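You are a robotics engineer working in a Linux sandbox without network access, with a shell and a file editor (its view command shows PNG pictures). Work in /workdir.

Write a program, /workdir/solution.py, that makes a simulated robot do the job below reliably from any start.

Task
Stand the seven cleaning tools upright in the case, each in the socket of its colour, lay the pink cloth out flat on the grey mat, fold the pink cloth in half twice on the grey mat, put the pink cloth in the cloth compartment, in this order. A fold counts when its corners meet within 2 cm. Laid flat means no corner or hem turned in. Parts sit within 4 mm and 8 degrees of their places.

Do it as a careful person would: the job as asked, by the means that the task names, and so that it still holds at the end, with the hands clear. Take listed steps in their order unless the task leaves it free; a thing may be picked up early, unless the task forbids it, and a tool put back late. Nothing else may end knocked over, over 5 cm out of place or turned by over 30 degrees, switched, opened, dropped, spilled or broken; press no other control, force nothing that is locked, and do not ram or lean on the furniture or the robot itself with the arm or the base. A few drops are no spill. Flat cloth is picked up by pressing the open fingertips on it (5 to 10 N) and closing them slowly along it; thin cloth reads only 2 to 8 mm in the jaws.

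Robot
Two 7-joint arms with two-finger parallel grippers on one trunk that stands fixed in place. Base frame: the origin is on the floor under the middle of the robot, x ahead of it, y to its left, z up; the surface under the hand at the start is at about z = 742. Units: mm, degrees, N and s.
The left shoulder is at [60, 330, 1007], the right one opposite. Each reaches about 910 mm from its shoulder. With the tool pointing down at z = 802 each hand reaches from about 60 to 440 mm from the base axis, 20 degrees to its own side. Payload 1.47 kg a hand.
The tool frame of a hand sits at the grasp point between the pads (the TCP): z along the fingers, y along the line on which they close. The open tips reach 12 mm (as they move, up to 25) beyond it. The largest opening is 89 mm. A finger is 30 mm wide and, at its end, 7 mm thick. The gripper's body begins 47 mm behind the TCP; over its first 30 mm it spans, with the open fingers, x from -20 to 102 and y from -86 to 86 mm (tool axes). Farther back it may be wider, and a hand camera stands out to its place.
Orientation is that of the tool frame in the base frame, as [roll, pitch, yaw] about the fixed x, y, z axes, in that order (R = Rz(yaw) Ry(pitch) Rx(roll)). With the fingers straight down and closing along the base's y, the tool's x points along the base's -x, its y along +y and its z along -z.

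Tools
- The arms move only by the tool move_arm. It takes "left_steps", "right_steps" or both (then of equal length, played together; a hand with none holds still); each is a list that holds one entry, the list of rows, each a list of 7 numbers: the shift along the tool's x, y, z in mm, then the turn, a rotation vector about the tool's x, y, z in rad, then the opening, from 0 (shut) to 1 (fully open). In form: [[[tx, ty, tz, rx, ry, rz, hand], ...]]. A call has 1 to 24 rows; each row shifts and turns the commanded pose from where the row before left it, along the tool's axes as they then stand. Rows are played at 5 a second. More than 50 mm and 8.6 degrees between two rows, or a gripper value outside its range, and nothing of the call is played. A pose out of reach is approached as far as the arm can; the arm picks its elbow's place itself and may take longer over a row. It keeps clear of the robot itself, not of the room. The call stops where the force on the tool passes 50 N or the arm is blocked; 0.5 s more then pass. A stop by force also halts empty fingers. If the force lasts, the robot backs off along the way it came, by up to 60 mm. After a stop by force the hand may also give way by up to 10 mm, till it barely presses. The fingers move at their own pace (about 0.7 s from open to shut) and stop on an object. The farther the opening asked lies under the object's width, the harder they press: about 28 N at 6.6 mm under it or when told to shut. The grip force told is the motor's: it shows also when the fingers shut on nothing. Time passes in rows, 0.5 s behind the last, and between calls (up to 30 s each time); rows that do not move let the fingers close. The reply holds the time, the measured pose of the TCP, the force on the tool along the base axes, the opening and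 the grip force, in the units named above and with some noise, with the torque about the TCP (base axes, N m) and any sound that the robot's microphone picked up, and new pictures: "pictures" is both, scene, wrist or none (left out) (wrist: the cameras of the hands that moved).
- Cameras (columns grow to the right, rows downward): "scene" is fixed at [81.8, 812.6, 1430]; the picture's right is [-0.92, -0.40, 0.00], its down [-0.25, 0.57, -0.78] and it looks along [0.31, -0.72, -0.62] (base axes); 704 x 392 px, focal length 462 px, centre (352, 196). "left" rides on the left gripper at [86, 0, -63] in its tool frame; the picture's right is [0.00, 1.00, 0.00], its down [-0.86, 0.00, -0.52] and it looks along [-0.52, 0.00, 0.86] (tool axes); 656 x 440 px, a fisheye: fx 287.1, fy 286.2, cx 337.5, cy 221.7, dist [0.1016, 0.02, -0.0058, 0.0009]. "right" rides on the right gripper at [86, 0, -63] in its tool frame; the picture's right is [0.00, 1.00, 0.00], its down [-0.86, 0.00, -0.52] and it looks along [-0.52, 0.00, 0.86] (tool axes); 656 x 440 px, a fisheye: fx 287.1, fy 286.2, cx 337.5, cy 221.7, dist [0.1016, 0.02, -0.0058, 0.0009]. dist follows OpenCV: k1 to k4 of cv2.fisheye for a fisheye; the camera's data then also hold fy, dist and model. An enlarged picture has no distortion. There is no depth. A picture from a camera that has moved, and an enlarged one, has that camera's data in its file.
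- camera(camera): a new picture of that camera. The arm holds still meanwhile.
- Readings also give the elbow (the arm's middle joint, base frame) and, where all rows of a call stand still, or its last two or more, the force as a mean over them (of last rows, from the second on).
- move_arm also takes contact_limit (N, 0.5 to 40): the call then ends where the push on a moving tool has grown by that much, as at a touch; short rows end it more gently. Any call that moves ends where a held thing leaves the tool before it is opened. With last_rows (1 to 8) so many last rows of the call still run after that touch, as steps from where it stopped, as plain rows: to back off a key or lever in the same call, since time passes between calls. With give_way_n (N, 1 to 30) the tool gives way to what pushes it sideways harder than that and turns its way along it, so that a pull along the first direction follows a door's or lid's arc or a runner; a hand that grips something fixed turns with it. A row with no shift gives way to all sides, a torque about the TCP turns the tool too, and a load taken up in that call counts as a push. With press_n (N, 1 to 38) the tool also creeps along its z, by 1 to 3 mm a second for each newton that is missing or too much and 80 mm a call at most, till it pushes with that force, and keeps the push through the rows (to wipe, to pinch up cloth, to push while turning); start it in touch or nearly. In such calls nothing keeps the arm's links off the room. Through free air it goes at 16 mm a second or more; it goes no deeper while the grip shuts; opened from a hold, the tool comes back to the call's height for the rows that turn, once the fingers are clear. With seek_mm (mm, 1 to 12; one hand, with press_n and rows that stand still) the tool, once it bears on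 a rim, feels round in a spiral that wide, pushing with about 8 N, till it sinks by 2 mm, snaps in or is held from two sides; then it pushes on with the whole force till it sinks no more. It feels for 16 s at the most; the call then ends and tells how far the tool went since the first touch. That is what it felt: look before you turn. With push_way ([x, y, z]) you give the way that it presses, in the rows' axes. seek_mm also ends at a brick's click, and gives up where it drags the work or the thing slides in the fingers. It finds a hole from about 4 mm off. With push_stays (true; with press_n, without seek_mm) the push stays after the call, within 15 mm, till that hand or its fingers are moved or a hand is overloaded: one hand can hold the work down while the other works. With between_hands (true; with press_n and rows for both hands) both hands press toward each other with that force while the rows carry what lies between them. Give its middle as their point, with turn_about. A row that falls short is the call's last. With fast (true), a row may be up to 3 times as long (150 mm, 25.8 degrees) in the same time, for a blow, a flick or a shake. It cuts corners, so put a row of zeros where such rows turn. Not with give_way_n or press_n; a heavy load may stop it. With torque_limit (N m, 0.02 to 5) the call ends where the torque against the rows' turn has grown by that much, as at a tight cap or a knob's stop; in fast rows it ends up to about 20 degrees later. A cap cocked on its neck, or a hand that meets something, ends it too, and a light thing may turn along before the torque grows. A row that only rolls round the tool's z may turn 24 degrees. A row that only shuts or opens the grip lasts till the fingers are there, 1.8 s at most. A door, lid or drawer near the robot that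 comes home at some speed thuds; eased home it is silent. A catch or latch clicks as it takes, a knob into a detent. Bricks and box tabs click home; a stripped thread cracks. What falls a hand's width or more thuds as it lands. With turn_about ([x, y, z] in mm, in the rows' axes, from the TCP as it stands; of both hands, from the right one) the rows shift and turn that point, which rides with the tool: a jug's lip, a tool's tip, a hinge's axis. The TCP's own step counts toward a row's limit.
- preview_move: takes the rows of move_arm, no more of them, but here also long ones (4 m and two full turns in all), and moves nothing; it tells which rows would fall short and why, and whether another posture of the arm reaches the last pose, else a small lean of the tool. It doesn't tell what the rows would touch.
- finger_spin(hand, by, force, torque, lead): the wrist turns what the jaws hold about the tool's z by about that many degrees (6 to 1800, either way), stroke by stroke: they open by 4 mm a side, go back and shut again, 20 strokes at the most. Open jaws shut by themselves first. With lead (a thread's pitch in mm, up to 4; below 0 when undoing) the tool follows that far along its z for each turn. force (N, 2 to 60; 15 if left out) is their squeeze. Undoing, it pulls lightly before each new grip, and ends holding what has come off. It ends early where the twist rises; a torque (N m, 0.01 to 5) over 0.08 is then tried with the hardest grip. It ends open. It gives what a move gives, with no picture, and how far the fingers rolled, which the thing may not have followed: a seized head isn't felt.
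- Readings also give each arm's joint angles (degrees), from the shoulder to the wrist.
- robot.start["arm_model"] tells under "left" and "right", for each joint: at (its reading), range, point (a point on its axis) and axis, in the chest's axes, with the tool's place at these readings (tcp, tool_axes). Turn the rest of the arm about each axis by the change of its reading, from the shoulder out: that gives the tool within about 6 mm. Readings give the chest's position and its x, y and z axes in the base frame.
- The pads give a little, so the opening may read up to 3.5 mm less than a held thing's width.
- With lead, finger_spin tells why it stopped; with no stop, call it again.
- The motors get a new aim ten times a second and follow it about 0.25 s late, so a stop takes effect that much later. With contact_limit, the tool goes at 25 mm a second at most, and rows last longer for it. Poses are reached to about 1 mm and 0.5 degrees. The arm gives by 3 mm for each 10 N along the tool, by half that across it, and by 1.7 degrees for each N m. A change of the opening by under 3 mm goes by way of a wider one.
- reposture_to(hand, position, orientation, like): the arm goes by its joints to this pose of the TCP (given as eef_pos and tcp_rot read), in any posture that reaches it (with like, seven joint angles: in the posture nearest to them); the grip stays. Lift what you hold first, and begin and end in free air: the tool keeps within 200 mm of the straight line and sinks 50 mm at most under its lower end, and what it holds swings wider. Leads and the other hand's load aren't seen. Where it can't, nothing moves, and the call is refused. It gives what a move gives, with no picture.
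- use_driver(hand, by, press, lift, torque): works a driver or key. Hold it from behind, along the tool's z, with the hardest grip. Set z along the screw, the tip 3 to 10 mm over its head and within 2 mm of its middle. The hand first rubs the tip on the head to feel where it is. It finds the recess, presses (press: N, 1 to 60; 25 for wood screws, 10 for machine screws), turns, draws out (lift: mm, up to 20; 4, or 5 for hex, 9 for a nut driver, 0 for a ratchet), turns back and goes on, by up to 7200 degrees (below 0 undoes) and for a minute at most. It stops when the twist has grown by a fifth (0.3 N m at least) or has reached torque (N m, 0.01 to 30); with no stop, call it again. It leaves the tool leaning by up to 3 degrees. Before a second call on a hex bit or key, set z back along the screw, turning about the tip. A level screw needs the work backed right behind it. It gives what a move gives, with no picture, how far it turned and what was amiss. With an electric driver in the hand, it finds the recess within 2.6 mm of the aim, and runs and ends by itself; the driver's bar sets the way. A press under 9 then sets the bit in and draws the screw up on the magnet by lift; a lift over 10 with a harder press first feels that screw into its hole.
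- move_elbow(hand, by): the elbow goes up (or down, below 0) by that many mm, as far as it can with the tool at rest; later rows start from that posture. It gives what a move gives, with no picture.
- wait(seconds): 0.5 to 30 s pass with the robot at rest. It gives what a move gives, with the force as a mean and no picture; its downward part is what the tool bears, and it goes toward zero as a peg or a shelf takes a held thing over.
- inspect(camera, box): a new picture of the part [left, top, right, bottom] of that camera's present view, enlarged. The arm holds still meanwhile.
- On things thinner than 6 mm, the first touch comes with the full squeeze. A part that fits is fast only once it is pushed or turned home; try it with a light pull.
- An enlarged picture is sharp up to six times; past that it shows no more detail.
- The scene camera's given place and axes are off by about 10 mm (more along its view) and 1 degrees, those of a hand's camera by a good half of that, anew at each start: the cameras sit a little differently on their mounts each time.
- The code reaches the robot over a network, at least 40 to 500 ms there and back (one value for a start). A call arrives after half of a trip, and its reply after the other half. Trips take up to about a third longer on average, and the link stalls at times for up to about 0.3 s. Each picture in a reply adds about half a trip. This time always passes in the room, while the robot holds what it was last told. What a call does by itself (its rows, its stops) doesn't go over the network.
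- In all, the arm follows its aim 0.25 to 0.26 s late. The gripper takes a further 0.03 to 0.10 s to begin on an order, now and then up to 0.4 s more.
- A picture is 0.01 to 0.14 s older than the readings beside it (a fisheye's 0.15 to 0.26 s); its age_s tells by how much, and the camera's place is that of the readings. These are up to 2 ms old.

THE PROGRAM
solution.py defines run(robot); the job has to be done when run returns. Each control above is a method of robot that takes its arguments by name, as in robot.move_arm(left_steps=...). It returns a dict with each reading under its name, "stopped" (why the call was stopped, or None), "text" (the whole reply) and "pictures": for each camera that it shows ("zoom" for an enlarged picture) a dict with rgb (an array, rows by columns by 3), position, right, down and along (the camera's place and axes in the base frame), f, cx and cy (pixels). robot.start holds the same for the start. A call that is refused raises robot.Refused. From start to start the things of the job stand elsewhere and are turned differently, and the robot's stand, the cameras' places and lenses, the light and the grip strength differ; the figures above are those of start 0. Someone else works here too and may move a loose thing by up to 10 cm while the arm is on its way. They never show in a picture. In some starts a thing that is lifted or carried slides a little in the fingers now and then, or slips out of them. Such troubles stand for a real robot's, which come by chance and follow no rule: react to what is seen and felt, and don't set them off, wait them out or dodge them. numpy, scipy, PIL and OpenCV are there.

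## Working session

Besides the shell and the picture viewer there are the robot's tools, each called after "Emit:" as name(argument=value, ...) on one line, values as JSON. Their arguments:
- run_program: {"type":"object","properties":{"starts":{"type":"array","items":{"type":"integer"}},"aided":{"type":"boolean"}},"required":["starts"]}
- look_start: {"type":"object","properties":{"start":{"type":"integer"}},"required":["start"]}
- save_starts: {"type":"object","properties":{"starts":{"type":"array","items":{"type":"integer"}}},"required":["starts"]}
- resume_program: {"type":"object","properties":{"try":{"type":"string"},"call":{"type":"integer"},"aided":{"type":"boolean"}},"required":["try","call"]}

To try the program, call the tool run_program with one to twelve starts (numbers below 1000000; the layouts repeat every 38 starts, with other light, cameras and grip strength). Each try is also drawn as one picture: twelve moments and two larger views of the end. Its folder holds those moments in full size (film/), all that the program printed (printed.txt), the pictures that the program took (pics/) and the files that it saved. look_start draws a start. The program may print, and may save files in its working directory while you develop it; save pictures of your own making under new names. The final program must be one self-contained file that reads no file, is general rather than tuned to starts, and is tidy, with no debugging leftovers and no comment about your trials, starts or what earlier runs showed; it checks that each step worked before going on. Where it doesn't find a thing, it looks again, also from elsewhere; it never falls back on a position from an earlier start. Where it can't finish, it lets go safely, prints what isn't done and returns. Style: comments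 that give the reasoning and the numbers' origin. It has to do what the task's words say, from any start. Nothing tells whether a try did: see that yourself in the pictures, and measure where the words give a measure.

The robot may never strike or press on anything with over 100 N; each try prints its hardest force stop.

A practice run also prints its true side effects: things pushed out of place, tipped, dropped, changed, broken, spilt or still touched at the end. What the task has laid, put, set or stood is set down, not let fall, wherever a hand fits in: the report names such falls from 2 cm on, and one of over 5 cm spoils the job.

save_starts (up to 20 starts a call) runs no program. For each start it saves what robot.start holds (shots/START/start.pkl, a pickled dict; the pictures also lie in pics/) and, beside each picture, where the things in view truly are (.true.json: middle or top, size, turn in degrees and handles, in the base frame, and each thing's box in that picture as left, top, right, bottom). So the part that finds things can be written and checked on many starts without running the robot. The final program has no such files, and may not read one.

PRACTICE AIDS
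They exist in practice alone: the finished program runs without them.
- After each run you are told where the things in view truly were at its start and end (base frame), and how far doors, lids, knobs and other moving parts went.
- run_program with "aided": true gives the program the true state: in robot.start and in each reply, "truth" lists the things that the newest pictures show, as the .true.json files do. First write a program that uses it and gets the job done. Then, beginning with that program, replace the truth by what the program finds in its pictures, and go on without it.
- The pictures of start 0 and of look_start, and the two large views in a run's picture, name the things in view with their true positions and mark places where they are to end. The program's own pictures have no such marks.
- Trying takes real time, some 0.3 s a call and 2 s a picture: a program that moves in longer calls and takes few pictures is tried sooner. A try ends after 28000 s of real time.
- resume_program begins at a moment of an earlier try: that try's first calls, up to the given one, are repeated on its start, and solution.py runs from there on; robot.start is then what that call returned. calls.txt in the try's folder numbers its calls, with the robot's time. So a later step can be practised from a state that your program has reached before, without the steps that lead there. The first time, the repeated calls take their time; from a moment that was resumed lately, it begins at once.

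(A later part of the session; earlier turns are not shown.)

```bash
cd /workdir; cat src/65_fold.py
```

```text
# ------------------------------------------------------------------------------------------
# Folding the cloth and putting it away
# ------------------------------------------------------------------------------------------
# Laying the doubled cloth down, as (distance from the end, height, lean). It hangs 140 mm deep,
# and at the end the fingers lean over, so that the fold comes to lie instead of standing up.
FOLD_PATH = ((205, 140, 0), (185, 112, 0), (130, 72, 15), (65, 38, 35), (0, 16, 50))
# The same for the packet, which first has to clear the tools. It is stiff and juts out from the
# fingers, so these lean back to let it hang: its tip is then 72 mm behind and 149 mm under them.
PACKET_PATH = ((152, 290, -45), (152, 178, -45), (136, 133, -40), (85, 74, -30), (28, 29, -15), (0, 10, -4))
# Turning one end over onto the other, as (share of the way, height, lean toward that other end).
# The arch is lower than a half circle, so that the lying half is not pulled at.
FLIP_PATH = ((0, 0, 65), (0.07, 40, 35), (0.25, 70, 5), (0.5, 82, -20), (0.75, 70, -40), (0.93, 40, -55), (1, 18, -55))
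OVERHANG, BITE = 22.0, 19.0     # of the end beyond the table (more would droop), and of the fingers on it
OFF_HEMS = 52.0                 # the end is held a little nearer to its loose corners than to its fold
SCOOP_POSTURE = (-10, 28, -30, 130, 60, 100, -78)       # elbow up, fingers pointing in from the right
# The least and the greatest (short, long) sides after each fold. A round fold takes up 12 mm.
FOLDED_SIDES = {1: ((112, 250), (150, 295)), 2: ((112, 125), (144, 149))}
# Ways to take the packet's corner, as (opening, distance from its tip). A small bite disturbs
# the layers least; a larger one is surer to get the lowest.
GATHERS = ((66, 13), (70, 16), (76, 19), (84, 23))
FOLD_PLAY = 20.0                # how far apart the task allows the corners to be
PACKET_REACH = 92.0             # half the packet's diagonal


class Folder(Spreader):
    """Lifted at the middles of two opposite sides, the cloth hangs in two halves and is laid down
    folded once. Fingers that pinch from above take only the top layer, so for the second fold
    one end is laid over the table's edge, where a finger gets under both."""

    def __init__(self, site):
        super().__init__(site)
        self.trails = []        # for each fold made so far, the bearing from it to the free edges
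        self.gathers = []       # the ways of taking the packet that are yet to be tried
        # A plain pleat reads 2 to 5 mm. A thicker one is rolled up from one side, which would
        # leave that half some 15 mm short.
        self.thickest_pleat = 6.0

    @property
    def brink(self):
        """The y of the table's right edge."""
        return self.site.mat.middle[1] + TABLE_FROM_MAT[0, 1]

    def is_folded(self, outline, times):
        """Corners that are 20 mm apart would make a side 10 mm longer or leave as much missing.
        Halves that lie askew show best along the first fold's free hems, which lie flattest."""
        least, most = FOLDED_SIDES[times]
        if len(self.trails) == times: log('folded?', times, outline.sides, outline.missing)
        sides = np.sort(outline.sides).reshape(2, 2).T
        return (len(self.trails) >= times and np.all((least < sides) & (sides < most)) and outline.missing.max() < 11 + 2 * times
                and outline.sides[outline.side_before(self.trails[0] + 180)] < CLOTH_SIZE + 9)

    def loose_corner(self, outline):
        """The frame at the packet's four free tips, its x pointing along the diagonal."""
        corner = max(outline.quad, key=lambda point: point @ toward(self.trails).sum(axis=0))
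        return Frame(corner, bearing(outline.quad.mean(axis=0) - corner))

    def corners_meet(self, outline, ground):
        """Whether the packet's four tips are as close together as the task asks. A view shows
        only what lies across its line of sight, so it is taken from above and from two sides."""
        site, hand, corner = self.site, self.rig.left, self.loose_corner(outline)
        grid = at_height(corner.to_base(level_grid(np.array([20, 0]), 50, 0, TIP_PITCH)[..., :2]), ground + 6)
        tip, *_ = hems = at_height(corner.to_base([(0, 0), (30, 30), (30, -30)]), ground + 6)
        self.rig.rest(self.rig.right)
        for angle, side in ((0, 0), (36, 55), (36, -55)):
            slant, aside = angle * toward(corner.turn + side - hand.heading(tip))
            pose = hand.view_pose(tip, 300, slant, aside=aside)
            sights = np.linspace(hems, pose.to_base(hand.camera_at), 60).reshape(-1, 3)
            if angle and (site.clearance(sights) < 2 or site.clearance(pose.to_base(hand_points(hand, OPEN))) < 30):
                continue
            site.travel(hand, pose, OPEN)
            self.rig.settle()
            view = hand.look_closely(grid[::100, ::100])
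            tips = np.cross(corner_tips(view, grid), unit(view.position - tip))
            log('TIPS', side, length(tips[:, None] - tips).max(), tiplog(view, hand, corner, ground))
            if length(tips[:, None] - tips).max() > FOLD_PLAY:
                return False
        return True

    def flip_poses(self, start, end):
        """The right hand's ideal poses for turning the cloth over, with its tips going from start to end."""
        turn = bearing(end - start)
        return [{self.rig.right: Pose.putting(TIP, at_height(start + share * (end - start), MAT_Z + height), turn - 90, lean * toward(turn))}
                for share, height, lean in FLIP_PATH]

    def fold_once(self, outline):
        """It is laid down wholly on the mat, and then once more with its end over the brink."""
        mat, plans = self.site.mat, []
        k = outline.side_before(90)
        holds = list(self.pair_holds((outline.mid_side(k), outline.mid_side(k + 2)), ANY_TILT))
        for (cost, hold), x in itertools.product(sorted(holds, key=lambda option: option[0])[:6], mat.middle[0] + np.arange(-100, 101, 20)):
            turn = 180 * round(hold.frame.turn / 180)
            goal = Frame(np.array([x, self.brink - OVERHANG + HALF]) - 48 * toward(turn), turn)
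            start = np.array([x, self.brink]) + (HALF / 2 - OFF_HEMS) * toward(turn)
            with suppress(Setback):
                ideals = hold.ideal(goal, *FOLD_PATH[-1]), *self.flip_poses(start, start + (0, CLOTH_SIZE - 2 * BITE))[::3]
                plans.append((cost + sum(map(shortfall, ideals)) / 15 + abs(x - mat.middle[0]) / 200, hold, goal))
        try:
            hold, goal = self.choose(plans, FOLD_PATH, "fold the cloth")
        except NoRoom:      # there is more of it nearer to the robot and further from the case
            return self.pull(outline, 90 * np.argmax(mat.to_local(outline.middle)))
        log('fold', goal.middle - mat.middle, goal.turn, hold.leaning, [int(length(p.lean)) for p in hold.poses.values()], shortfall(hold.ideal(goal, *FOLD_PATH[-1])))
        self.pinch(self.hover(hold, outline, FOLD_GAP))
        if max(hand.gap for hand in hold.poses) > self.thickest_pleat:
            self.thickest_pleat += 2        # a crease may make it come out the same way each time
            self.rig.move(together(hold.poses, 8, stride=10))
            return self.leave_sheet(hold, goal)
        for place, over in ((Frame(goal.middle + (0, OVERHANG + 28), goal.turn), 0), (goal, 80)):
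            self.hoist(hold, place, *FOLD_PATH[0][:2], over=over)
            self.lay(hold, place, FOLD_PATH)
            self.rig.settle()
            hold = hold.moved(place)
        self.release(hold.poses)
        self.trails, self.known_corners = [goal.turn], goal.to_base([(HALF - 25, -HALF), (HALF - 25, HALF)])

    def scoop(self, hand, pose):
        """Takes the lower finger down outside the overhanging end, in under it and up to this
        pose. Then the upper finger closes on it."""
        inward = at_height(unit(pose.lean), 0)

        def station(back, height, gap):
            lower = np.array([0, -np.sign(pose.axes[2, 1]) * gap / 2, finger_reach(gap)])
            return Pose.putting(lower, pose.to_base(TIP) - back * inward + height * UP, pose.yaw, pose.lean)

        ready = station(BITE + 15, 60, 62)
        self.site.travel(hand, ready, 62)
        if hand.wound_up:
            self.rig.move(hand.to(ready + 70 * UP))
            self.rig.untwist(hand, ready + 60 * UP, SCOOP_POSTURE)
            self.rig.move(hand.to(ready, stride=25))
        self.rig.move(*(hand.to(station(*place, 62), stride=12) for place in ((BITE + 15, -30), (5, -30), (2, -8), (0, 0))),
                      hand.to(station(0, 0, 0), 0, rows=6), hand.to(rows=2))
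        self.check_hold([hand])

    def fold_again(self, outline):
        rig, k = self.rig, outline.side_before(90)
        ends = np.roll(outline.quad, -k, axis=0).reshape(2, 2, 2)
        corners = np.array([max(end, key=lambda point: point @ toward(self.trails[0])) for end in ends])
        end = corners[1] + OFF_HEMS * unit(ends[1].mean(axis=0) - corners[1])
        along = unit(ends[1].mean(axis=0) - ends[0].mean(axis=0))
        span = (end[1] - self.brink + OVERHANG - BITE) / along[1]
        log('flip', end, along, span)
        ideals = self.flip_poses(end - span * along, end - (CLOTH_SIZE + 6 - span) * along)
        self.scoop(rig.right, ideals[0][rig.right])
        rig.move(*(together(within_reach(ideal), stride=12) for ideal in ideals[1:]))
        self.check_hold([rig.right])
        self.release([rig.right])
        self.trails[1:], self.known_corners, self.gathers = [bearing(along)], corners[1:], list(GATHERS)

    def pat(self, hold, frame, ground=MAT_Z):
        """Where the cloth was held its upper layers stay arched, till they are pressed down."""
        poses = hold.at(frame, 20, ground - MAT_Z)
        self.rig.move(together(poses, 50, gap=0, rows=4))
        self.press(poses, DRAW)
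        self.rig.move(together(poses, 40, stride=10))

    def plan_stow(self, frame, gap, bite):
        """The hold on the packet's corner, and its goal on a diagonal of the compartment."""
        case, turn, plans = self.site.case, frame.turn, []
        # Tilted fingertips would leave room for the lowest layer to pass beneath them.
        options = [(-tilt / 3, Pose.putting(TIP, at_height(frame.middle, MAT_Z + corner_drop(tilt)), yaw, tilt * toward(turn)))
                   for tilt in (0, -10, -20, -30) for yaw in (turn, turn + 180)]
        pinches = [(cost - hand.side / 2, poses) for hand in self.rig.hands for cost, poses in self.pinches({hand: options}, gap)]
        for (cost, poses), diagonal in itertools.product(pinches, (45, -45, 135, -135)):
            hold, trail = Hold(frame, poses), case.turn + diagonal
            goal = Frame(case.to_base(COMPARTMENT_AT) - (PACKET_REACH - bite) * toward(trail), trail)
            with suppress(Setback):
                strain = sum(shortfall(hold.ideal(goal, *station)) for station in PACKET_PATH)
                plans.append((cost + abs(diagonal) / 180 + strain / 40, hold, goal))
        return self.choose(plans, PACKET_PATH, "put the cloth away")

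    def corner_patch(self, outline, turn):
        """Places at which the scene camera shows the packet's corner, if it sees all of it."""
        seen = Outline.seen(self.rig.look_from_afar(outline.grown(80)), outline.middle, 150)
        if seen is None or seen.share < 0.9 * outline.share:
            return None
        tip = Frame(min(seen.points, key=lambda point: point @ toward(turn)), turn)
        return at_height(tip.to_base(level_grid(np.array([26, 0]), 10, 0, 2)[..., :2]), MAT_Z)

    def stow(self, outline):
        """The fingers stand on the mat either side of the packet's loose corner, so they gather
        up all four layers just where these have to stay together. Hanging from there, it is laid
        down along a diagonal of the compartment."""
        rig = self.rig
        gap, bite = self.gathers.pop(0) if self.gathers else GATHERS[-1]
        corner = self.loose_corner(outline)
        frame = Frame(corner.to_base((bite, 0)), corner.turn)
        rig.rest(rig.right)
        patch = self.corner_patch(outline, frame.turn)
        self.site.check_case(rig.left)
        if patch is None:       # the arm may have been in the way
            patch = self.corner_patch(outline, frame.turn)
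        hold, goal = self.plan_stow(frame, gap, bite)
        log('stow', [h.side for h in hold.poses], self.site.case.middle, hold.frame.turn, goal.turn, goal.turn - self.site.case.turn, hold.leaning, [length(p.lean) for p in hold.poses.values()], [shortfall(hold.ideal(goal, *station)) for station in PACKET_PATH])
        self.hover(hold, outline, gap)
        if (gap, bite) == GATHERS[0]:       # once it is gathered, a pat would topple its tips
            self.pat(hold, frame)
        rig.move(together(hold.poses, HOVER, gap=gap, rows=4))
        self.pinch(hold.at(frame, height=finger_reach(gap) - TIP[2]))
        lift = [together(hold.at(frame, 0.6 * back, *rest), stride=20) for back, *rest in PACKET_PATH[::-1]]
        # With only the corner peeled back, a layer that was missed shows, and no harm is done yet.
        rig.move(lift[2])
        rig.settle()
        if patch is not None and self.gathers:
            view = rig.look_from_afar(patch)
            log('left?', np.mean(view.sample(pinkness(view), patch) > 0))
            if np.mean(view.sample(pinkness(view), patch) > 0) > 0.15:
                rig.move(lift[1], lift[0])
                self.release(hold.poses)
                raise Setback("a corner of the cloth stayed on the mat")
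        rig.move(*lift[3:])
        self.trails = [trail + goal.turn - frame.turn for trail in self.trails]
        self.lay(hold, goal, PACKET_PATH)
        self.release(hold.poses)
        self.pat(hold, goal, CASE_FLOOR)

    def tuck_in(self):
        """Tells whether the packet is in its compartment, after pushing in what rests on the wall."""
        rig, case, hand = self.rig, self.site.case, self.rig.left
        compartment = Frame(case.to_base(COMPARTMENT_AT), case.turn)
        for _ in range(4):
            rig.rest(rig.right)
            rig.move(hand.to(hand.view_pose(at_height(compartment.middle, CASE_FLOOR), 330, above=18), OPEN))
            rig.settle()
            outline = Outline.seen(hand.look_closely(level_grid(compartment.middle, 130, CASE_TOP, 130)), compartment.middle, 160, CASE_TOP)
            if outline is None:
                return False
            local = compartment.to_local(outline.points)
            index, axis = peak(np.abs(local))
            excess = abs(local[index, axis]) - COMPARTMENT_SIZE / 2
            log('stowed?', outline.sides, outline.missing, excess)
            if not 2 < excess < 40:
                break
            frame = Frame(outline.points[index], case.turn + 90 * axis + 180 * (local[index, axis] > 0))
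            path = (-20, 40), (-20, 0), (excess + 12, 0)
            with suppress(NoRoom):
                hold = self.fingertips(frame, CASE_TOP + 2.5, path)
                for pusher, pose in hold.at(frame, *path[0]).items():
                    rig.rest(rig.other(pusher))
                    self.site.travel(pusher, pose, 0)
                self.stroke(hold, path)
        # A layer that has come open on the way sticks out and spoils the square.
        return excess < 10 and outline.sides.max() < 150 and outline.missing.max() < 18 and self.corners_meet(outline, CASE_FLOOR)

    def step(self):
        """Looks at the cloth and does what comes next. Tells whether the job was finished already.
        A fold that has come out badly is spread out again."""
        if any(map(self.holding, self.rig.hands)):
            self.let_go()
        try:
            outline = self.look()
            # A corner that has been gathered before stands up, but was found good by then.
            if self.is_folded(outline, 2) and (len(self.gathers) < len(GATHERS) or self.corners_meet(outline, MAT_Z)):
                self.stow(outline)
            elif self.is_folded(outline, 1):
                self.fold_again(outline)
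            elif not self.is_flat(outline):
                self.trails = []
                self.spread(outline)
            elif not self.smooth_corners(outline):
                self.fold_once(outline)
        except Astray:
            if len(self.trails) == 2 and self.tuck_in():
                return True
            self.trails = []
            self.fetch()
        return False
```

```bash
cd /workdir; cat src/60_cloth.py
```

```text
# ------------------------------------------------------------------------------------------
# Spreading the cloth
# ------------------------------------------------------------------------------------------
# Standing on their corners, the fingers take the cloth along; standing flat, they often slide.
INWARD_TILT = (12, 20, 28)
ANY_TILT = (*INWARD_TILT, 0, -12, 38, -22, -32)
# Ways of laying hanging cloth down, as (distance from the end, height, lean). The hands go
# further than the cloth is long, so that its end is dragged a little and can't tuck under.
STRIP_PATH = ((420, 370, 0), (310, 325, 0), (170, 225, 0), (0, 150, 0))
TRIANGLE_PATH = ((300, 230, 0), (215, 180, 0), (100, 110, 0), (25, 45, 15), (0, 15, 25))
SHEET_PATH = ((290, 235, 0), (215, 190, 0), (100, 115, 0), (25, 50, -10), (-8, 28, -20), (0, 10, -15))

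# Strokes over a corner that is turned in, as (distance inward, height) from 32 mm within its crease.
# The outward one turns back a tip that lies on top; the inward one rolls the crease off one beneath.
OUTWARD = ((0, 14), (0, 5), (0, 1.5), (-42, 1.5))
INWARD = ((0, 14), (-38, 14), (-38, 10), (-28, 7), (-19, 0))


def rectangle(near, far, half):
    return np.array([(near, -half), (far, -half), (far, half), (near, half)], float)


# Where the cloth ends up, from the line between the hands.
TRIANGLE = np.array([(0, -150), (0, 150), (200, 0)])
SHEET = rectangle(-20, CLOTH_SIZE - 60, HALF)
SHEET_TURNS = np.arange(-10, 11, 5)     # more would not fit on the mat


class Spreader(Handler):
    """Gets the cloth from any heap to lying flat on the mat.

    One hand takes it beside a free corner and draws it out into a strip, whose far end is the
    opposite corner. Laid down by these two, it forms a triangle with a third corner at the apex.
    Held beside two neighbouring corners, it hangs open and is laid out."""

    def __init__(self, site):
        super().__init__(site)
        self.known_corners = []     # where the last step has left corners of the cloth
        self.pulls = []             # the ends of the laid sheet that are yet to be pulled
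        self.strokes = []           # and the strokes that its corners may yet get
        self.relaid = False         # whether the last step was to lay it out by two corners

    def overview(self, hand):
        """A view from over the mat, and the cloth's rough outline in it."""
        rig, mat = self.rig, self.site.mat
        if not self.holding(rig.other(hand)):
            rig.rest(rig.other(hand))
        with suppress(FellShort):
            rig.move(hand.to(hand.view_pose(at_height(mat.middle, MAT_Z), 420, above=18), OPEN))
        rig.settle()
        return Outline.seen(hand.look(), mat.middle, 450)

    def look(self, hand=None, heights=False):
        """The outline of the cloth on the mat; its heights take three more views."""
        rig, hand = self.rig, hand or self.rig.right
        outline = self.overview(hand)
        if outline is None or np.any(np.abs(self.site.mat.to_local(outline.middle)) > MAT_SIZE / 2):
            raise Astray("the cloth is not on the mat")
        view = hand.look_closely(outline.grown(12))
        outline = Outline.seen(view, outline.middle, 240) or outline
        if heights:
            others = []
            for slant, aside in ((28, 0), (-12, 26), (-12, -26)):
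                rig.move(hand.to(hand.view_pose(at_height(outline.middle, MAT_Z), 380, slant, above=18, aside=aside)))
                rig.settle()
                others.append(hand.look_closely(outline.grown(20)))
            outline.measure_heights(view, others)
        return outline

    def likelihood(self, corner):
        return corner.promise + any(length(corner.at - known) < 45 for known in self.known_corners) / 2

    def pair_holds(self, edges, tilts, sides=(1, -1)):
        """(cost, hold) for the ways in which the two hands can pinch pleats into two edges.
        The cloth is to trail to the left (side 1) or the right (-1) of the line between them."""
        middle, line = (edges[0].middle + edges[1].middle) / 2, bearing(edges[1].middle - edges[0].middle)
        ahead = np.mean([hand.heading(middle) for hand in self.rig.hands])
        hands = self.rig.hands[::-1] if wrap(line - ahead) > 0 else self.rig.hands
        for cost, poses in self.pinches({hand: pleat_poses(edge, tilts) for hand, edge in zip(hands, edges)}):
            for side in sides:
                yield cost, Hold(Frame(middle, line + 90 * side), poses)

    def plans(self, holds, turns, shape, path, sequel=lambda goal: 0, shift=(0, 0)):
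        """(cost, hold, goal) for laying each hold down with each turn that leaves the arms
        uncrossed. sequel gives what the next step will cost from there."""
        places = {}
        for (cost, hold), turn in itertools.product(holds, turns):
            tips = {hand: hold.frame.to_local(pose.to_base(TIP)) for hand, pose in hold.poses.items()}
            if tips[self.rig.left][1] * np.cos(np.radians(turn)) <= 0:
                continue
            if turn not in places:
                stations = {hand: [tip, tip + (0.85 * path[0][0], 0)] for hand, tip in tips.items()}
                strain, goal = self.place(turn, shape, stations, shift)
                places[turn] = strain + sequel(goal), goal.middle
            strain, middle = places[turn]
            yield cost + strain, hold, Frame(middle, wrap(turn, hold.frame.turn))

    def first_hold(self, outline):
        """The best one-handed hold beside a free corner, and whether that corner lies back along
        the outline (way 1) or ahead (-1). Failing that, a hold away from any corner."""
        edges, options = [], []
        # The other hand will have to reach all over the mat, and does so easily up to 740 mm.
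        # Where way and hand are of the same sign, it will even have to work at the far side.
        strains = {hand: max(length(self.site.mat.middle - self.rig.other(hand).shoulder[:2]) - 740, 0) / 50
                   for hand in self.rig.hands}
        costs = {(hand, way): strain + hand.side / 10 + (way == hand.side) * (0.2 + sum(strains.values()))
                 for hand, strain in strains.items() for way in (1, -1)}
        for corner, way in itertools.product(outline.corners[:5], (1, -1)):
            edge, doubt = outline.edge(corner.along + way * OFF_CORNER)
            short = max(OFF_CORNER - corner.runs[int(way < 0)], 0)
            edges.append((doubt - 2 * self.likelihood(corner) + short / 30, edge, way))
        for along in np.arange(0, len(outline.points) * OUTLINE_PITCH, 30):
            edges.append((*outline.edge(along)[::-1], 1))
        for doubt, edge, way in sorted(edges, key=lambda entry: entry[0]):
            if len(options) < 12 and outline.off_corners(edge):
                options += [(doubt + cost / 20 + costs[hand, way], Hold(edge, poses), way)
                            for hand in self.rig.hands for cost, poses in self.pinches({hand: pleat_poses(edge, ANY_TILT)})]
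        if not options:
            raise Astray("no edge of the cloth can be reached")
        return min(options, key=lambda option: option[0])[1:]

    def draw_out(self, hold, twist, extent):
        """Lifts the cloth by one hand and drags its lower end, which is expected to trail that
        far behind, into the other one's reach."""
        (hand,), hold, plans = hold.poses, hold.moved(hold.present), []
        shape = [(80, 0), *rectangle(extent - 80, extent + 20, 90), (extent + 90, 0)]
        stations = {hand: [(0, 0), (360, 0)], self.rig.other(hand): [(extent - 80, -50), (extent - 80, 50)]}
        for turn in range(50, 151, 10):
            cost, goal = self.place(-hand.side * turn, shape, stations)
            plans += [(cost + abs(turn - 100) / 100 + abs(off) / 30,
                       Hold(Frame(hold.frame.middle, hold.frame.turn + twist + off), hold.poses), goal)
                      for off in range(-60, 61, 20)]
        hold, goal = self.choose(plans, STRIP_PATH, "draw the cloth out")
        self.hoist(hold, goal, *STRIP_PATH[0][:2], over=80)
        self.lay(hold, goal, STRIP_PATH)
        return goal

    def far_edges(self, hand, strip):
        """Looks at the free end of a strip for (edge, way) beside the corner there. That may be
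        curled or half hidden, so the strip's furthest point counts as a corner too."""
        end = strip.to_base((220, 0))
        with suppress(FellShort):
            self.rig.move(hand.to(hand.view_pose(at_height(end, MAT_Z), 300, 10), OPEN))
        self.rig.settle()
        outline = Outline.seen(hand.look_closely(at_height(strip.to_base(rectangle(60, 340, 130)), MAT_Z)), end, 200)
        if outline is None:
            raise Slipped("the cloth is not where it was laid")
        distances = length(outline.points - strip.middle) * (strip.to_local(outline.points)[:, 0] > 60)
        if distances.max() < 140:
            raise Setback("the cloth hangs bunched up")
        ends = [corner.along for corner in outline.corners
                if corner.promise > 0.2 and length(corner.at - strip.middle) > distances.max() - 15]
        edges = [(*outline.edge(along + way * OFF_CORNER), way) for along in (*ends, np.argmax(distances) * OUTLINE_PITCH) for way in (1, -1)]
        log('far', distances.max(), [(round(c.promise, 2), strip.to_local(c.at), c.runs) for c in outline.corners if c.along in ends], [round(e[1], 2) for e in edges])
        return outline, [(edge, way) for edge, _, way in sorted(edges, key=lambda option: option[1]) if outline.off_corners(edge)]

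    def apex_edges(self, hand, way):
        """Looks for the free corner at the end of the hem that begins by the other hand, and for
        the place beside it on its other hem, which lies that way along the outline. Where the
        triangle's second layer is in the way there, the first hem has to do."""
        outline, edges = self.look(hand), []
        for corner, hem in itertools.product(outline.broad_corners, (way, -way)):
            offset = self.rig.other(hand).tip[:2] - corner.at
            edge, doubt = outline.edge(corner.along + hem * OFF_CORNER)
            if 150 < length(offset) < CLOTH_SIZE and corner.sides[int(way > 0)] @ unit(offset) > 0.75 and doubt < 0.7:
                log('apex', hem * way, corner.blunt, length(offset), corner.runs, doubt)
                edges.append((doubt - corner.runs[int(way < 0)] / 200 + 2 * (hem != way), edge))
        return outline, [edge for _, edge in sorted(edges, key=lambda option: option[0])]

    def pinches_beside(self, first, edge):
        """The poses, best first, in which the other hand can pinch an edge while this one holds on."""
        options = self.pinches({first: [(0, first.pose)], self.rig.other(first): pleat_poses(edge, ANY_TILT)})
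        return [poses for _, poses in sorted(options, key=lambda option: option[0])]

    def take_over(self, first, outline, edges):
        """The other hand takes the cloth from this one. Returns its hold and way, or None."""
        for edge, way in edges:
            for poses in self.pinches_beside(first, edge):
                poses = self.hover(Hold(edge, poses), outline)
                self.pinch(poses)
                self.release([first])
                return Hold(edge, poses), way
        return None

    def join(self, anchor, outline, edges, side, width, turns, shape, path, **wishes):
        """The free hand joins the anchoring one on one of these edges, and they lay the cloth
        down, trailing to the left (side 1) or right (-1) of the line from the anchor to the
        other hand. Returns hold and goal, or None if there is no way to."""
        first, = anchor.poses
        second = self.rig.other(first)
        for edge in edges:
            line = bearing(edge.middle - first.tip[:2])
            frame = Frame((edge.middle + first.tip[:2]) / 2, line + 90 * side)
            for poses in self.pinches_beside(first, edge):
                # Each hand will turn its pleat to run toward the other.
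                twists = {first: line - anchor.present.turn, second: line + 180 - edge.turn}
                slack = Hold(frame, {hand: Pose.putting(TIP, at_height(pose.to_base(TIP), MAT_Z), pose.yaw + wrap(twists[hand]),
                                                        INWARD_TILT[0] * toward(line + 180 * (hand is second)))
                                     for hand, pose in poses.items()})
                plans = self.plans([(0, slack.widened((width - slack.width) / 2))],
                                   turns + 90 * (side - first.side), shape, path, **wishes)
                try:
                    hold, goal = self.choose(plans, path, "lay the cloth down")
                except NoRoom:
                    continue
                # Till they stretch the cloth, the hands are no further apart than now.
                span = length(first.tip - poses[second].to_base(TIP) - 30 * UP)
                if arm_clearance(hold.widened((span - hold.width) / 2 - 6).poses, 0) > 5:
                    self.pinch(self.hover(Hold(frame, poses), outline))
                    return self.lay_taut(hold, goal, path), goal
        return None

    def lay_taut(self, hold, goal, path):
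        back, height = path[1][0], path[0][1]
        slack = hold.widened((length(self.rig.left.tip - self.rig.right.tip) - hold.width) / 2 - 6)
        self.hoist(slack, goal, back, height, over=HALF / 2)
        hold = self.stretch(hold, goal, back, height)
        self.lay(hold, goal, path)
        return hold

    def leave_sheet(self, hold, goal, side=1):
        """The sheet is least tidy where it was held, most so on the left (side 1) or the right of
        the way it trails. So it is first pulled away from there."""
        self.release(hold.poses)
        turn = 90 * round(goal.turn / 90)
        self.pulls, self.strokes = [turn - 90 * side * k for k in range(2, 8)], [OUTWARD, INWARD, OUTWARD]
        self.known_corners = []

    def open_strip(self, anchor, way, outline, edges):
        """From the strip by way of the triangle to the sheet. Tells whether it got there."""
        first, = anchor.poses
        second = self.rig.other(first)

        def apex_cost(goal):
            """Will the second arm get past the first one to the apex?"""
            tips = {first: (0, 150 * way), second: (160, -20 * way)}
            poses = {hand: Pose.putting(TIP, at_height(goal.to_base(tip), MAT_Z + HOVER * (hand is second)),
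                                        hand.heading(goal.middle)) for hand, tip in tips.items()}
            return (max(40 - arm_clearance(poses, 0), 0) / 10
                    + max(length((poses[second].tcp - second.shoulder)[:2]) - 660, 0) / 15)

        if not self.join(anchor, outline, edges, way, 300, way * np.arange(-40, 21, 10), TRIANGLE, TRIANGLE_PATH, sequel=apex_cost):
            raise NoRoom("the second hand found no place on the cloth")
        self.release([second])
        laid = self.join(anchor, *self.apex_edges(second, -way), -way, 245, SHEET_TURNS, SHEET, SHEET_PATH, shift=(100, 40 * way))
        if laid:
            self.leave_sheet(*laid, -way)
        return bool(laid)

    def open_up(self, outline):
        """A hold beside a first corner is the hardest to come by, so it is kept for several tries."""
        anchor, way = self.first_hold(outline)
        self.pinch(self.hover(anchor, outline))
        self.known_corners, twist, extent = [], 0, CLOTH_SIZE + 5
        for _ in range(5):
            first, = anchor.poses
            strip = self.draw_out(anchor, twist, extent)
            outline, edges = self.far_edges(self.rig.other(first), strip)
            end = strip.to_local(outline.points)[:, 0].max()
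            try:
                # Hanging freely it trails some 260 mm. If not, its far end makes a better hold.
                taken = end < 212 and self.take_over(first, outline, edges)
                if taken:
                    (anchor, way), twist, extent = taken, 0, CLOTH_SIZE + 5
                elif self.open_strip(anchor, way, outline, [edge for edge, _ in edges]):
                    return
            except NoRoom:      # another side of the strip is turned up, and its end brought nearer
                twist, extent = (twist + 120) % 180 - 60, max(min(extent - 30, end), 160)
            except Slipped:
                self.check_hold([first])
            log('again', [hand.name for hand in anchor.poses], way, twist, extent)
            self.withdraw(self.rig.other(*anchor.poses))
        raise Setback("the cloth did not come open")

    def lay_by_end(self, outline):
        """Lays the cloth out anew from two free corners with a whole hem between them, held
        beside them on their other hems. Tells whether there were such corners."""
        options = []
        for first, second in outline.hems():
            edges, doubts = zip(outline.edge(first.along - OFF_CORNER), outline.edge(second.along + OFF_CORNER))
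            likelihood = self.likelihood(first) + self.likelihood(second)
            log('end', first.at, second.at, doubts, likelihood)
            # On a cloth that is nearly open, even a curled corner is surely one of its own.
            if max(doubts) < 1 + outline.share and likelihood > 1 - outline.share:
                plans = self.plans(self.pair_holds(edges, ANY_TILT, (1,)), np.r_[SHEET_TURNS, SHEET_TURNS + 180],
                                   SHEET, SHEET_PATH, shift=(100, 0))
                with suppress(NoRoom):
                    options.append((sum(doubts) - likelihood, *self.choose(plans, SHEET_PATH, "lay the cloth out")))
        if options:
            _, hold, goal = min(options, key=lambda option: option[0])
            self.pinch(self.hover(hold, outline))
            self.leave_sheet(self.lay_taut(hold, goal, SHEET_PATH), goal)
        return bool(options)

    def on_mat(self, points, margin=0.0):
        return np.all(np.abs(self.site.mat.to_local(points)) < MAT_SIZE / 2 - margin)

    def pull(self, outline, turn):
        """Slides the sheet so that it trails with that bearing, by the leading corners or else
        by the middle between them. The mat holds the rest back, which takes out ridges and
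        unrolls a hem that is tucked under."""
        k = outline.side_before(turn)
        frame = Frame(outline.mid_side(k).middle, turn)
        inward, along = frame.to_local(outline.points).T
        # A short side may have a corner tucked under, where pressing would leave a crease.
        lacking = CLOTH_SIZE - outline.sides[k]
        aside = max(outline.sides[k] / 2 - 25 - max(1.5 * lacking, 0), 80)

        def touches(hand, station):
            point = at_height(frame.to_base((inward[np.abs(along - station) < 15].min() + 24, station)), MAT_Z)
            for outward, yaw in itertools.product((0, 15, -15, 28, -28, 42), (turn, turn + 180)):
                lean = 10 * toward(turn) + outward * toward(hand.heading(point))
                yield abs(outward) / 40, Pose.putting(TIP, point + corner_drop(length(lean)) * UP, yaw, lean)

        (left, right), gaps = self.rig.hands, {1: 70, 2: 0}
        room = MAT_SIZE / 2 @ np.abs(toward(turn)) - frame.to_local(self.site.mat.middle)[0] + inward.min() - 20
        longest = np.clip(room, 60 if outline.share < 0.95 else 10, 110)
        plans = [(cost - 3 * len(poses) - way / 20, Hold(frame, poses), Frame(frame.to_base((-way, 0)), turn))
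                 for stations in ({left: aside, right: -aside}, {left: -aside, right: aside}, {left: 0}, {right: 0})
                 for cost, poses in self.pinches({hand: touches(hand, at) for hand, at in stations.items()}, gaps[len(stations)])
                 for way in np.arange(longest, 9, -15)]
        hold, goal = self.choose(plans, ((0, 0, 0),), "pull the cloth smooth")
        log('pull', turn, length(goal.middle - frame.middle), aside, [h.side * int(length(p.lean)) for h, p in hold.poses.items()])
        self.press(self.hover(hold, outline, gaps[len(hold.poses)]), DRAW)
        self.draw(hold.poses, frame, length(goal.middle - frame.middle), np.clip(lacking / 2 + 5, 3, 10))

    def fingertips(self, frame, z, path):
        """The hold of one closed hand at a frame and height, its flat side along the frame's x."""
        options = [(abs(lean) / 10, Pose.putting(TIP, at_height(frame.middle, z), frame.turn + side, lean * toward(frame.turn)))
                   for lean in (0, -12, 12, -24, 24, -36, 36) for side in (90, -90)]
        plans = [(cost + length(frame.middle - hand.shoulder[:2]) / 300, Hold(frame, poses), frame)
                 for hand in self.rig.hands for cost, poses in self.pinches({hand: options}, 0)]
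        return self.choose(plans, path, "stroke the cloth")[0]

    def stroke(self, hold, path):
        for station in path:
            self.rig.move(together(hold.at(hold.frame, *station), stride=5))
        self.rig.move(together(hold.at(hold.frame, path[-1][0], 90), stride=20))

    def smooth_corners(self, outline):
        """Gives each corner that is turned in the next kind of stroke. Tells whether it did."""
        ears = [corner for corner in outline.broad_corners if corner.blunt > 6 and self.strokes]
        path = self.strokes.pop(0) if ears else None
        for corner in ears:
            log('ear', corner.blunt, corner.at, len(self.strokes))
            turn = bearing(corner.sides.sum(axis=0))
            with suppress(NoRoom):
                hold = self.fingertips(Frame(corner.at + 32 * toward(turn), turn), MAT_Z + 2, path)
                # The heights have to be finer than the arm knows them, so they count from a touch.
                self.press(self.hover(hold, outline, 0), TOUCH)
                self.stroke(Hold(hold.frame, {hand: hand.pose for hand in hold.poses}), path)
        return bool(ears)

    def is_flat(self, outline):
        """A hem turned in takes 20 mm off two sides, and more than a corner's tip leaves 15
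        missing. While many pulls are still to come, even low ridges are not put up with."""
        log('flat?', outline.share, outline.sides, outline.missing)
        leeway = 1 - len(self.pulls) / 12
        return (outline.share > 0.95 and np.all(np.abs(outline.sides - CLOTH_SIZE) < 15 * leeway)
                and outline.missing.max() < 9 + 4 * leeway and self.on_mat(outline.points))

    def spread(self, outline):
        """Takes the cloth one step nearer to lying flat."""
        # Pulls don't undo a hem that is turned over on top, so they go on only while they gain.
        if self.pulls and outline.share > np.interp(len(self.pulls), (3, 6), (0.9, 0.6)):
            return self.pull(outline, self.pulls.pop(0))
        if outline.share > 0.95 and self.smooth_corners(outline):
            return
        self.pulls, outline = [], self.look(heights=True)
        # If laying it out by two corners has left it doubled, they were not its own.
        self.relaid = (outline.share > 0.7 or not self.relaid) and self.lay_by_end(outline)
        if not self.relaid:
            self.open_up(outline)

    def fetch(self):
        """Brings the cloth from wherever it lies to the middle of the mat."""
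        site, rig = self.site, self.rig
        rig.rest(rig.right)
        outline = site.search(rig.left, lambda view: Outline.seen(view, site.mat.to_base(TABLE_FROM_MAT.mean(axis=0)), 480), "cloth")
        middle = outline.points.mean(axis=0)
        places = (middle + np.array([0.0, 0.4, 0.8])[:, None, None] * (outline.points[::150] - middle)).reshape(-1, 2)
        for place, hand in itertools.product(places[site.on_table(places, 30)], rig.hands):
            heading, point = hand.heading(place), at_height(place, site.ground(place))
            options = [(0, Pose.putting(finger_reach(PINCH_GAP) * UP, point + corner_drop(tilt) * UP, heading, tilt * toward(heading)))
                       for tilt in (*INWARD_TILT, -12, 40)]
            for _, poses in self.pinches({hand: options}):
                hold = Hold(Frame(place, heading), poses)
                self.pinch(self.hover(hold, outline))
                return self.let_go()
        raise Setback("the cloth is out of reach")

    def withdraw(self, hand):
        self.rig.move(hand.to(gap=max(hand.asked_gap, 20)))
        self.rig.rest(hand)

    def let_go(self):
        """Lays what the hands hold on the mat and takes them clear. It is lowered on a slope,
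        since it would coil up into a tight heap if it came straight down."""
        rig, mat = self.rig, self.site.mat
        hands = [hand for hand in rig.hands if self.holding(hand)]
        for hand in rig.hands:
            if hand not in hands:
                self.withdraw(hand)
        if hands:
            middle = np.mean([hand.tip for hand in hands], axis=0)
            way, height = (np.array([115, -115 * hands[0].side]), 360) if len(hands) == 1 else (np.array([100, 0]), 240)
            stations = at_height(middle, MAT_Z + height), at_height(mat.middle + way, MAT_Z + height), at_height(mat.middle - way, MAT_Z + 22)
            for poses in [{hand: hand.near_pose(hand.tip - middle + station) for hand in hands} for station in stations]:
                with suppress(FellShort):       # the next station is nearer
                    rig.move(together(poses, stride=20))
            self.release(hands)
        for hand in hands:
            rig.rest(hand)
```

```bash
cd /workdir; cat src/55_handling.py
```

```text
# ------------------------------------------------------------------------------------------
# Pinching cloth up, carrying it and laying it down
# ------------------------------------------------------------------------------------------
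PINCH_GAP = 45.0    # from a narrower start, the pleat is too low to be held
FOLD_GAP = 58.0     # a taller pleat comes more evenly from both sides
HOVER = 55.0
PRESS, DRAW, TOUCH = 8.0, 5.0, 3.0      # N, to pinch the cloth, to slide it and to feel the ground
THINNEST = 0.7      # the fingers read under 0.3 mm on nothing and over 1 mm on cloth


def together(poses, rise=0.0, **options):
    """One leg of a move for several hands; a hand whose pose is None stays where it is."""
    return {hand: hand.to(pose and pose + rise * UP, **options)[hand] for hand, pose in poses.items()}


def within_reach(poses):
    """These poses, each leaning as much more or less as its arm needs."""
    return {hand: hand.raised(pose, 0) for hand, pose in poses.items()}


def shortfall(poses):
    """By how many degrees in all the hands would miss the leans of these poses."""
    return sum(length(pose.lean - poses[hand].lean) for hand, pose in within_reach(poses).items())


def arm_clearance(poses, gap):
    """The room between the two hands and arms (55 mm in radius, elbows up) at these poses."""
    shapes = []
    for hand, pose in poses.items():
        back = pose.to_local(hand.shoulder)
        wrist = pose.to_base(at_height(WRIST_ASIDE * unit(back[:2]), -WRIST_BACK))
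        span, out = length(wrist - hand.shoulder), unit(wrist - hand.shoulder)
        along = (UPPER_ARM ** 2 - FOREARM ** 2 + span ** 2) / (2 * span)
        elbow = hand.shoulder + along * out + np.sqrt(max(UPPER_ARM ** 2 - along ** 2, 0)) * unit(UP - out[2] * out)
        links = np.r_[np.linspace(pose.to_base(-WRIST_BACK * UP), wrist, 4), np.linspace(wrist, elbow, 14)]
        shapes.append([(pose.to_base(hand_points(hand, gap)[::3]), 0), (links, 55)])
    return min((cKDTree(a).query(b)[0].min() - radius_a - radius_b for arms in itertools.combinations(shapes, 2)
                for (a, radius_a), (b, radius_b) in itertools.product(*arms)), default=np.inf)


def crowding(poses, gap=0.0):
    """A cost: 0 where the arms have ample room between them, and infinite where they have none."""
    room = arm_clearance(poses, gap)
    return max(40 - room, 0) / 10 if room > 15 else np.inf


def pleat_poses(edge, tilts):
    """(cost, pose) for the ways to pinch a pleat into an edge, closing along it. Tilted inward,
    the fingers stand on their outer corners, just within the edge; otherwise on the inner ones."""
    for (rank, tilt), side in itertools.product(enumerate(tilts), (1, -1)):
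        corner, inside = (-15, 6) if tilt > 0 else (15, 26 + tilt / 3)
        yield rank, Pose.putting(np.array([side * corner, 0, finger_reach(PINCH_GAP)]),
                                 at_height(edge.to_base((inside, 0)), MAT_Z),
                                 edge.turn + 90 - 90 * side, tilt * toward(edge.turn))


@dataclass(frozen=True)
class Hold:
    """The hands' poses on the cloth, with a frame between them whose x points to where the
    cloth is to trail from them, and the share of a path's lean that there is room for."""
    frame: Frame
    poses: dict
    leaning: float = 1.0

    def moved(self, frame):
        """The same hold in another frame, which it gets to by the shorter turn."""
        frame = Frame(frame.middle, wrap(frame.turn, self.frame.turn))
        return Hold(frame, {hand: pose.moved_with(self.frame, frame) for hand, pose in self.poses.items()}, self.leaning)

    def ideal(self, frame, back=0.0, height=0.0, lean=0.0):
        """The poses when the hold is back short of another frame and that much higher, with
        the fingers leaning toward the trailing cloth."""
        poses, turning = {}, swing(self.leaning * lean * toward(frame.turn)).as_matrix()
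        for hand, pose in self.moved(frame).poses.items():
            tip, axes = pose.to_base(TIP) + at_height(back * toward(frame.turn), height), turning @ pose.axes
            poses[hand] = Pose.with_axes(tip - axes @ TIP, axes, pose.yaw)
            # One hand alone can turn the other way round instead.
            if len(self.poses) > 1 and abs(pose.yaw - hand.heading(tip)) > WRIST_TURN:
                raise Setback(f"the {hand.name} wrist can't turn that far")
        return poses

    def at(self, *station, **more):
        return within_reach(self.ideal(*station, **more))

    @property
    def present(self):
        """Where the frame of a one-handed hold has been taken to by now."""
        (hand, pose), = self.poses.items()
        start, now = (Frame(each.to_base(TIP)[:2], each.yaw) for each in (pose, hand.pose))
        return Frame(now.to_base(start.to_local(self.frame.middle)), self.frame.turn + now.turn - start.turn)

    @property
    def width(self):
        return length(np.subtract(*(pose.to_base(TIP)[:2] for pose in self.poses.values())))

    def widened(self, by):
        """The same hold with each hand that much further from the middle."""
        middle = np.mean([pose.to_base(TIP) for pose in self.poses.values()], axis=0)
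        return replace(self, poses={hand: pose + by * unit(at_height(pose.to_base(TIP) - middle, 0))
                                    for hand, pose in self.poses.items()})


class Handler:
    """The motions that all work on the cloth is made of."""

    def __init__(self, site):
        self.site, self.rig = site, site.rig

    # -------------------------------------------------------------------------- planning
    def fits(self, poses, gap=0.0):
        """Whether each hand, taken alone, has both reach and room at its pose."""
        return all(hand.reaches(pose) and abs(wrap(pose.yaw - hand.heading(pose.tcp))) <= WRIST_TURN - 14
                   and self.site.clearance((pose + 6 * UP).to_base(hand_points(hand, gap))) >= 5
                   for hand, pose in poses.items())

    def pinches(self, options, gap=FOLD_GAP):
        """(cost, poses) for the combinations of each hand's options that there is room for."""
        usable = [[(cost, hand, Pose(pose.tcp, wrap(pose.yaw, hand.heading(pose.tcp)), pose.lean)) for cost, pose in choices
                   if self.holding(hand) or self.site.on_table(pose.to_base(TIP), 15) and hand.reaches(pose + 50 * UP)
                   and self.fits({hand: pose}, gap)][:6]
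                  for hand, choices in options.items()]
        for combination in itertools.product(*usable):
            poses = {hand: pose for _, hand, pose in combination}
            cost = sum(cost + (wrap(pose.yaw - hand.heading(pose.tcp)) / 170) ** 4 for cost, hand, pose in combination)
            cost += crowding(poses, gap)
            hovering = {hand: pose + (0 if self.holding(hand) else HOVER) * UP for hand, pose in poses.items()}
            if cost < np.inf and arm_clearance(hovering, gap) >= 5:
                yield cost, poses

    def place(self, turn, shape, stations, shift=(0, 0)):
        """The cost and the best frame with that turn for laying down a shape: on the mat, still
        well within it after a shift, and with each hand's stations in its easy reach. All of
        these are given in that frame."""
        mat, turned = self.site.mat, Frame(np.zeros(2), turn)
        middles = level_grid(mat.middle, 190, 0, 5).reshape(-1, 1, 3)[..., :2]
        laid, shifted = (mat.to_local(middles + turned.to_base(points)) for points in (shape, np.add(shape, shift)))
        cost = ((np.maximum(np.abs(laid) + 15 - MAT_SIZE / 2, 0) / 4) ** 2
                + (np.maximum(np.abs(shifted) + 35 - MAT_SIZE / 2, 0) / 25) ** 2).sum(axis=(1, 2))
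        cost += length(shifted.mean(axis=1)) / 300
        for hand, points in stations.items():
            distance = length(middles + turned.to_base(points) - hand.shoulder[:2])
            cost += ((np.maximum(distance - 660, 0) / 50) ** 2 + (np.maximum(310 - distance, 0) / 25) ** 2).sum(axis=1)
        return cost.min(), Frame(middles[np.argmin(cost), 0], turn)

    def choose(self, plans, path, purpose):
        """Hold and goal of the best (cost, hold, goal), counting the room along the path too."""
        least, best = np.inf, None
        plans = [(cost + 4 * (1 - leaning), replace(hold, leaning=leaning), goal)
                 for cost, hold, goal in plans for leaning in (1, 0.6, 0.2)]
        for cost, hold, goal in sorted(plans, key=lambda plan: plan[0]):
            if cost >= least:
                break
            with suppress(Setback):
                stations = [hold.at(goal, *station) for station in (path[0], *path[-2:])]
                cost += max(map(crowding, stations)) if all(map(self.fits, stations)) else np.inf
                if cost < least:
                    least, best = cost, (hold, goal)
        if best is None:
            raise NoRoom(f"there is no room to {purpose}")
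        return best

    # -------------------------------------------------------------------------- moving
    def holding(self, hand):
        return hand.asked_gap < 1 and hand.gap > THINNEST

    def check_hold(self, hands):
        if not all(self.holding(hand) for hand in hands):
            raise Slipped("the cloth is not between the fingers")

    def hover(self, hold, outline, gap=PINCH_GAP):
        """Brings the open hands over their places and makes sure that the cloth is still there."""
        hands = [hand for hand in self.rig.hands if hand in hold.poses and not self.holding(hand)]
        for hand in self.rig.hands:
            if hand not in hold.poses and not self.holding(hand):
                self.rig.rest(hand)
        # The hand that is over the mat goes first, and each comes in from its own side.
        for hand in sorted(hands, key=lambda hand: length(hand.tip[:2] - outline.middle)):
            self.site.travel(hand, hold.widened(15).at(hold.frame, height=HOVER + 15)[hand], gap)
        self.rig.settle()
        if len(hands) == len(hold.poses) and not outline.still_in(hands[-1].look()):
            raise Setback("the cloth is no longer where it was")
        return {hand: hold.poses[hand] for hand in hands}

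    def press(self, poses, force):
        self.rig.move(together(poses, 30, stride=20), together(poses, 15, stride=15))
        self.rig.move(together(poses, 5, stride=10))
        self.rig.move(together(dict.fromkeys(poses), rows=8), press_n=force)

    def pinch(self, poses):
        """Presses, closes the fingers slowly and lifts a little."""
        rig = self.rig
        self.press(poses, PRESS)
        for _ in range(6):
            # Cloth that buckles away between the closing fingers is reported as lost.
            with suppress(Slipped):
                rig.move(together(dict.fromkeys(poses), gap=0, rows=10), together(dict.fromkeys(poses), rows=2), press_n=PRESS)
                break
            for hand in poses:
                hand.asked_gap = hand.gap
        closed = {hand: hand.pose for hand in poses}
        rig.move(together(closed, 10, stride=5), together(closed, 30, stride=15))
        self.check_hold(poses)

    def hoist(self, hold, goal, back, height, over):
        """Lifts the cloth till it hangs, moving over it by that much so as not to drag it, and
        takes it to where laying it down begins."""
        start, end = hold.frame.to_base((over, 0)), goal.to_base((back, 0))
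        frames = [Frame(start + share * (end - start), hold.frame.turn + share * (goal.turn - hold.frame.turn))
                  for share in np.linspace(0, 1, 6 if len(hold.poses) > 1 else 2)]
        self.rig.move(together(hold.at(hold.frame, over / 2, height / 2), stride=25),
                      *(together(hold.at(frame, 0, height), stride=25) for frame in frames))
        self.check_hold(hold.poses)

    def stretch(self, hold, goal, back, height):
        """Moves the hands apart till the cloth between them is taut, and eases it a little."""
        if not self.rig.move(together(hold.widened(45).at(goal, back, height), stride=4), contact_limit=2):
            raise Slipped("the cloth did not come taut")
        taut = Hold(goal, {hand: hand.pose for hand in hold.poses})
        if taut.width < 2 / 3 * hold.width:
            raise Slipped("the hands hold the cloth too close together")
        hold = hold.widened((taut.width - hold.width - 4) / 2)
        self.rig.move(together(hold.at(goal, back, height)))
        return hold

    def lay(self, hold, goal, path):
        """Lets the cloth come to rest, then draws it down along the path."""
        rig = self.rig
        rig.move(together(hold.at(goal, *path[0]), stride=25), together(dict.fromkeys(hold.poses), rows=3))
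        rig.move(*(together(hold.at(goal, *station), stride=np.clip(before[1] / 8, 10, 25))
                   for before, station in zip(path, path[1:])))
        self.check_hold(hold.poses)

    def release(self, hands):
        """Opens the fingers a little and rises. Leaning fingers first draw out sideways, or the
        lower one would lift the cloth again."""
        poses, drawn = {hand: hand.pose + 6 * UP for hand in hands}, {}
        for hand, pose in poses.items():
            across = unit(at_height(pose.axes[:, 1], 0))
            drawn[hand] = hand.raised(pose + -75 * (pose.axes[:, 2] @ across) * across, 4)
        self.rig.move(together(poses, gap=20, rows=3), together(drawn, stride=10))
        self.rig.move(together({hand: hand.raised(pose, 80) for hand, pose in drawn.items()}, stride=25))

    def draw(self, hands, frame, ahead, apart):
        """Draws the cloth that trails from the frame along under the pressing fingers, which
        also move apart, and takes the hands off it."""
        def present():
            return Hold(frame, {hand: hand.pose for hand in hands})

        self.rig.move(together(present().widened(apart).at(frame, -ahead), stride=6), press_n=DRAW)
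        self.rig.move(together(present().at(frame, height=20), stride=10), together(present().at(frame, height=95)))
```

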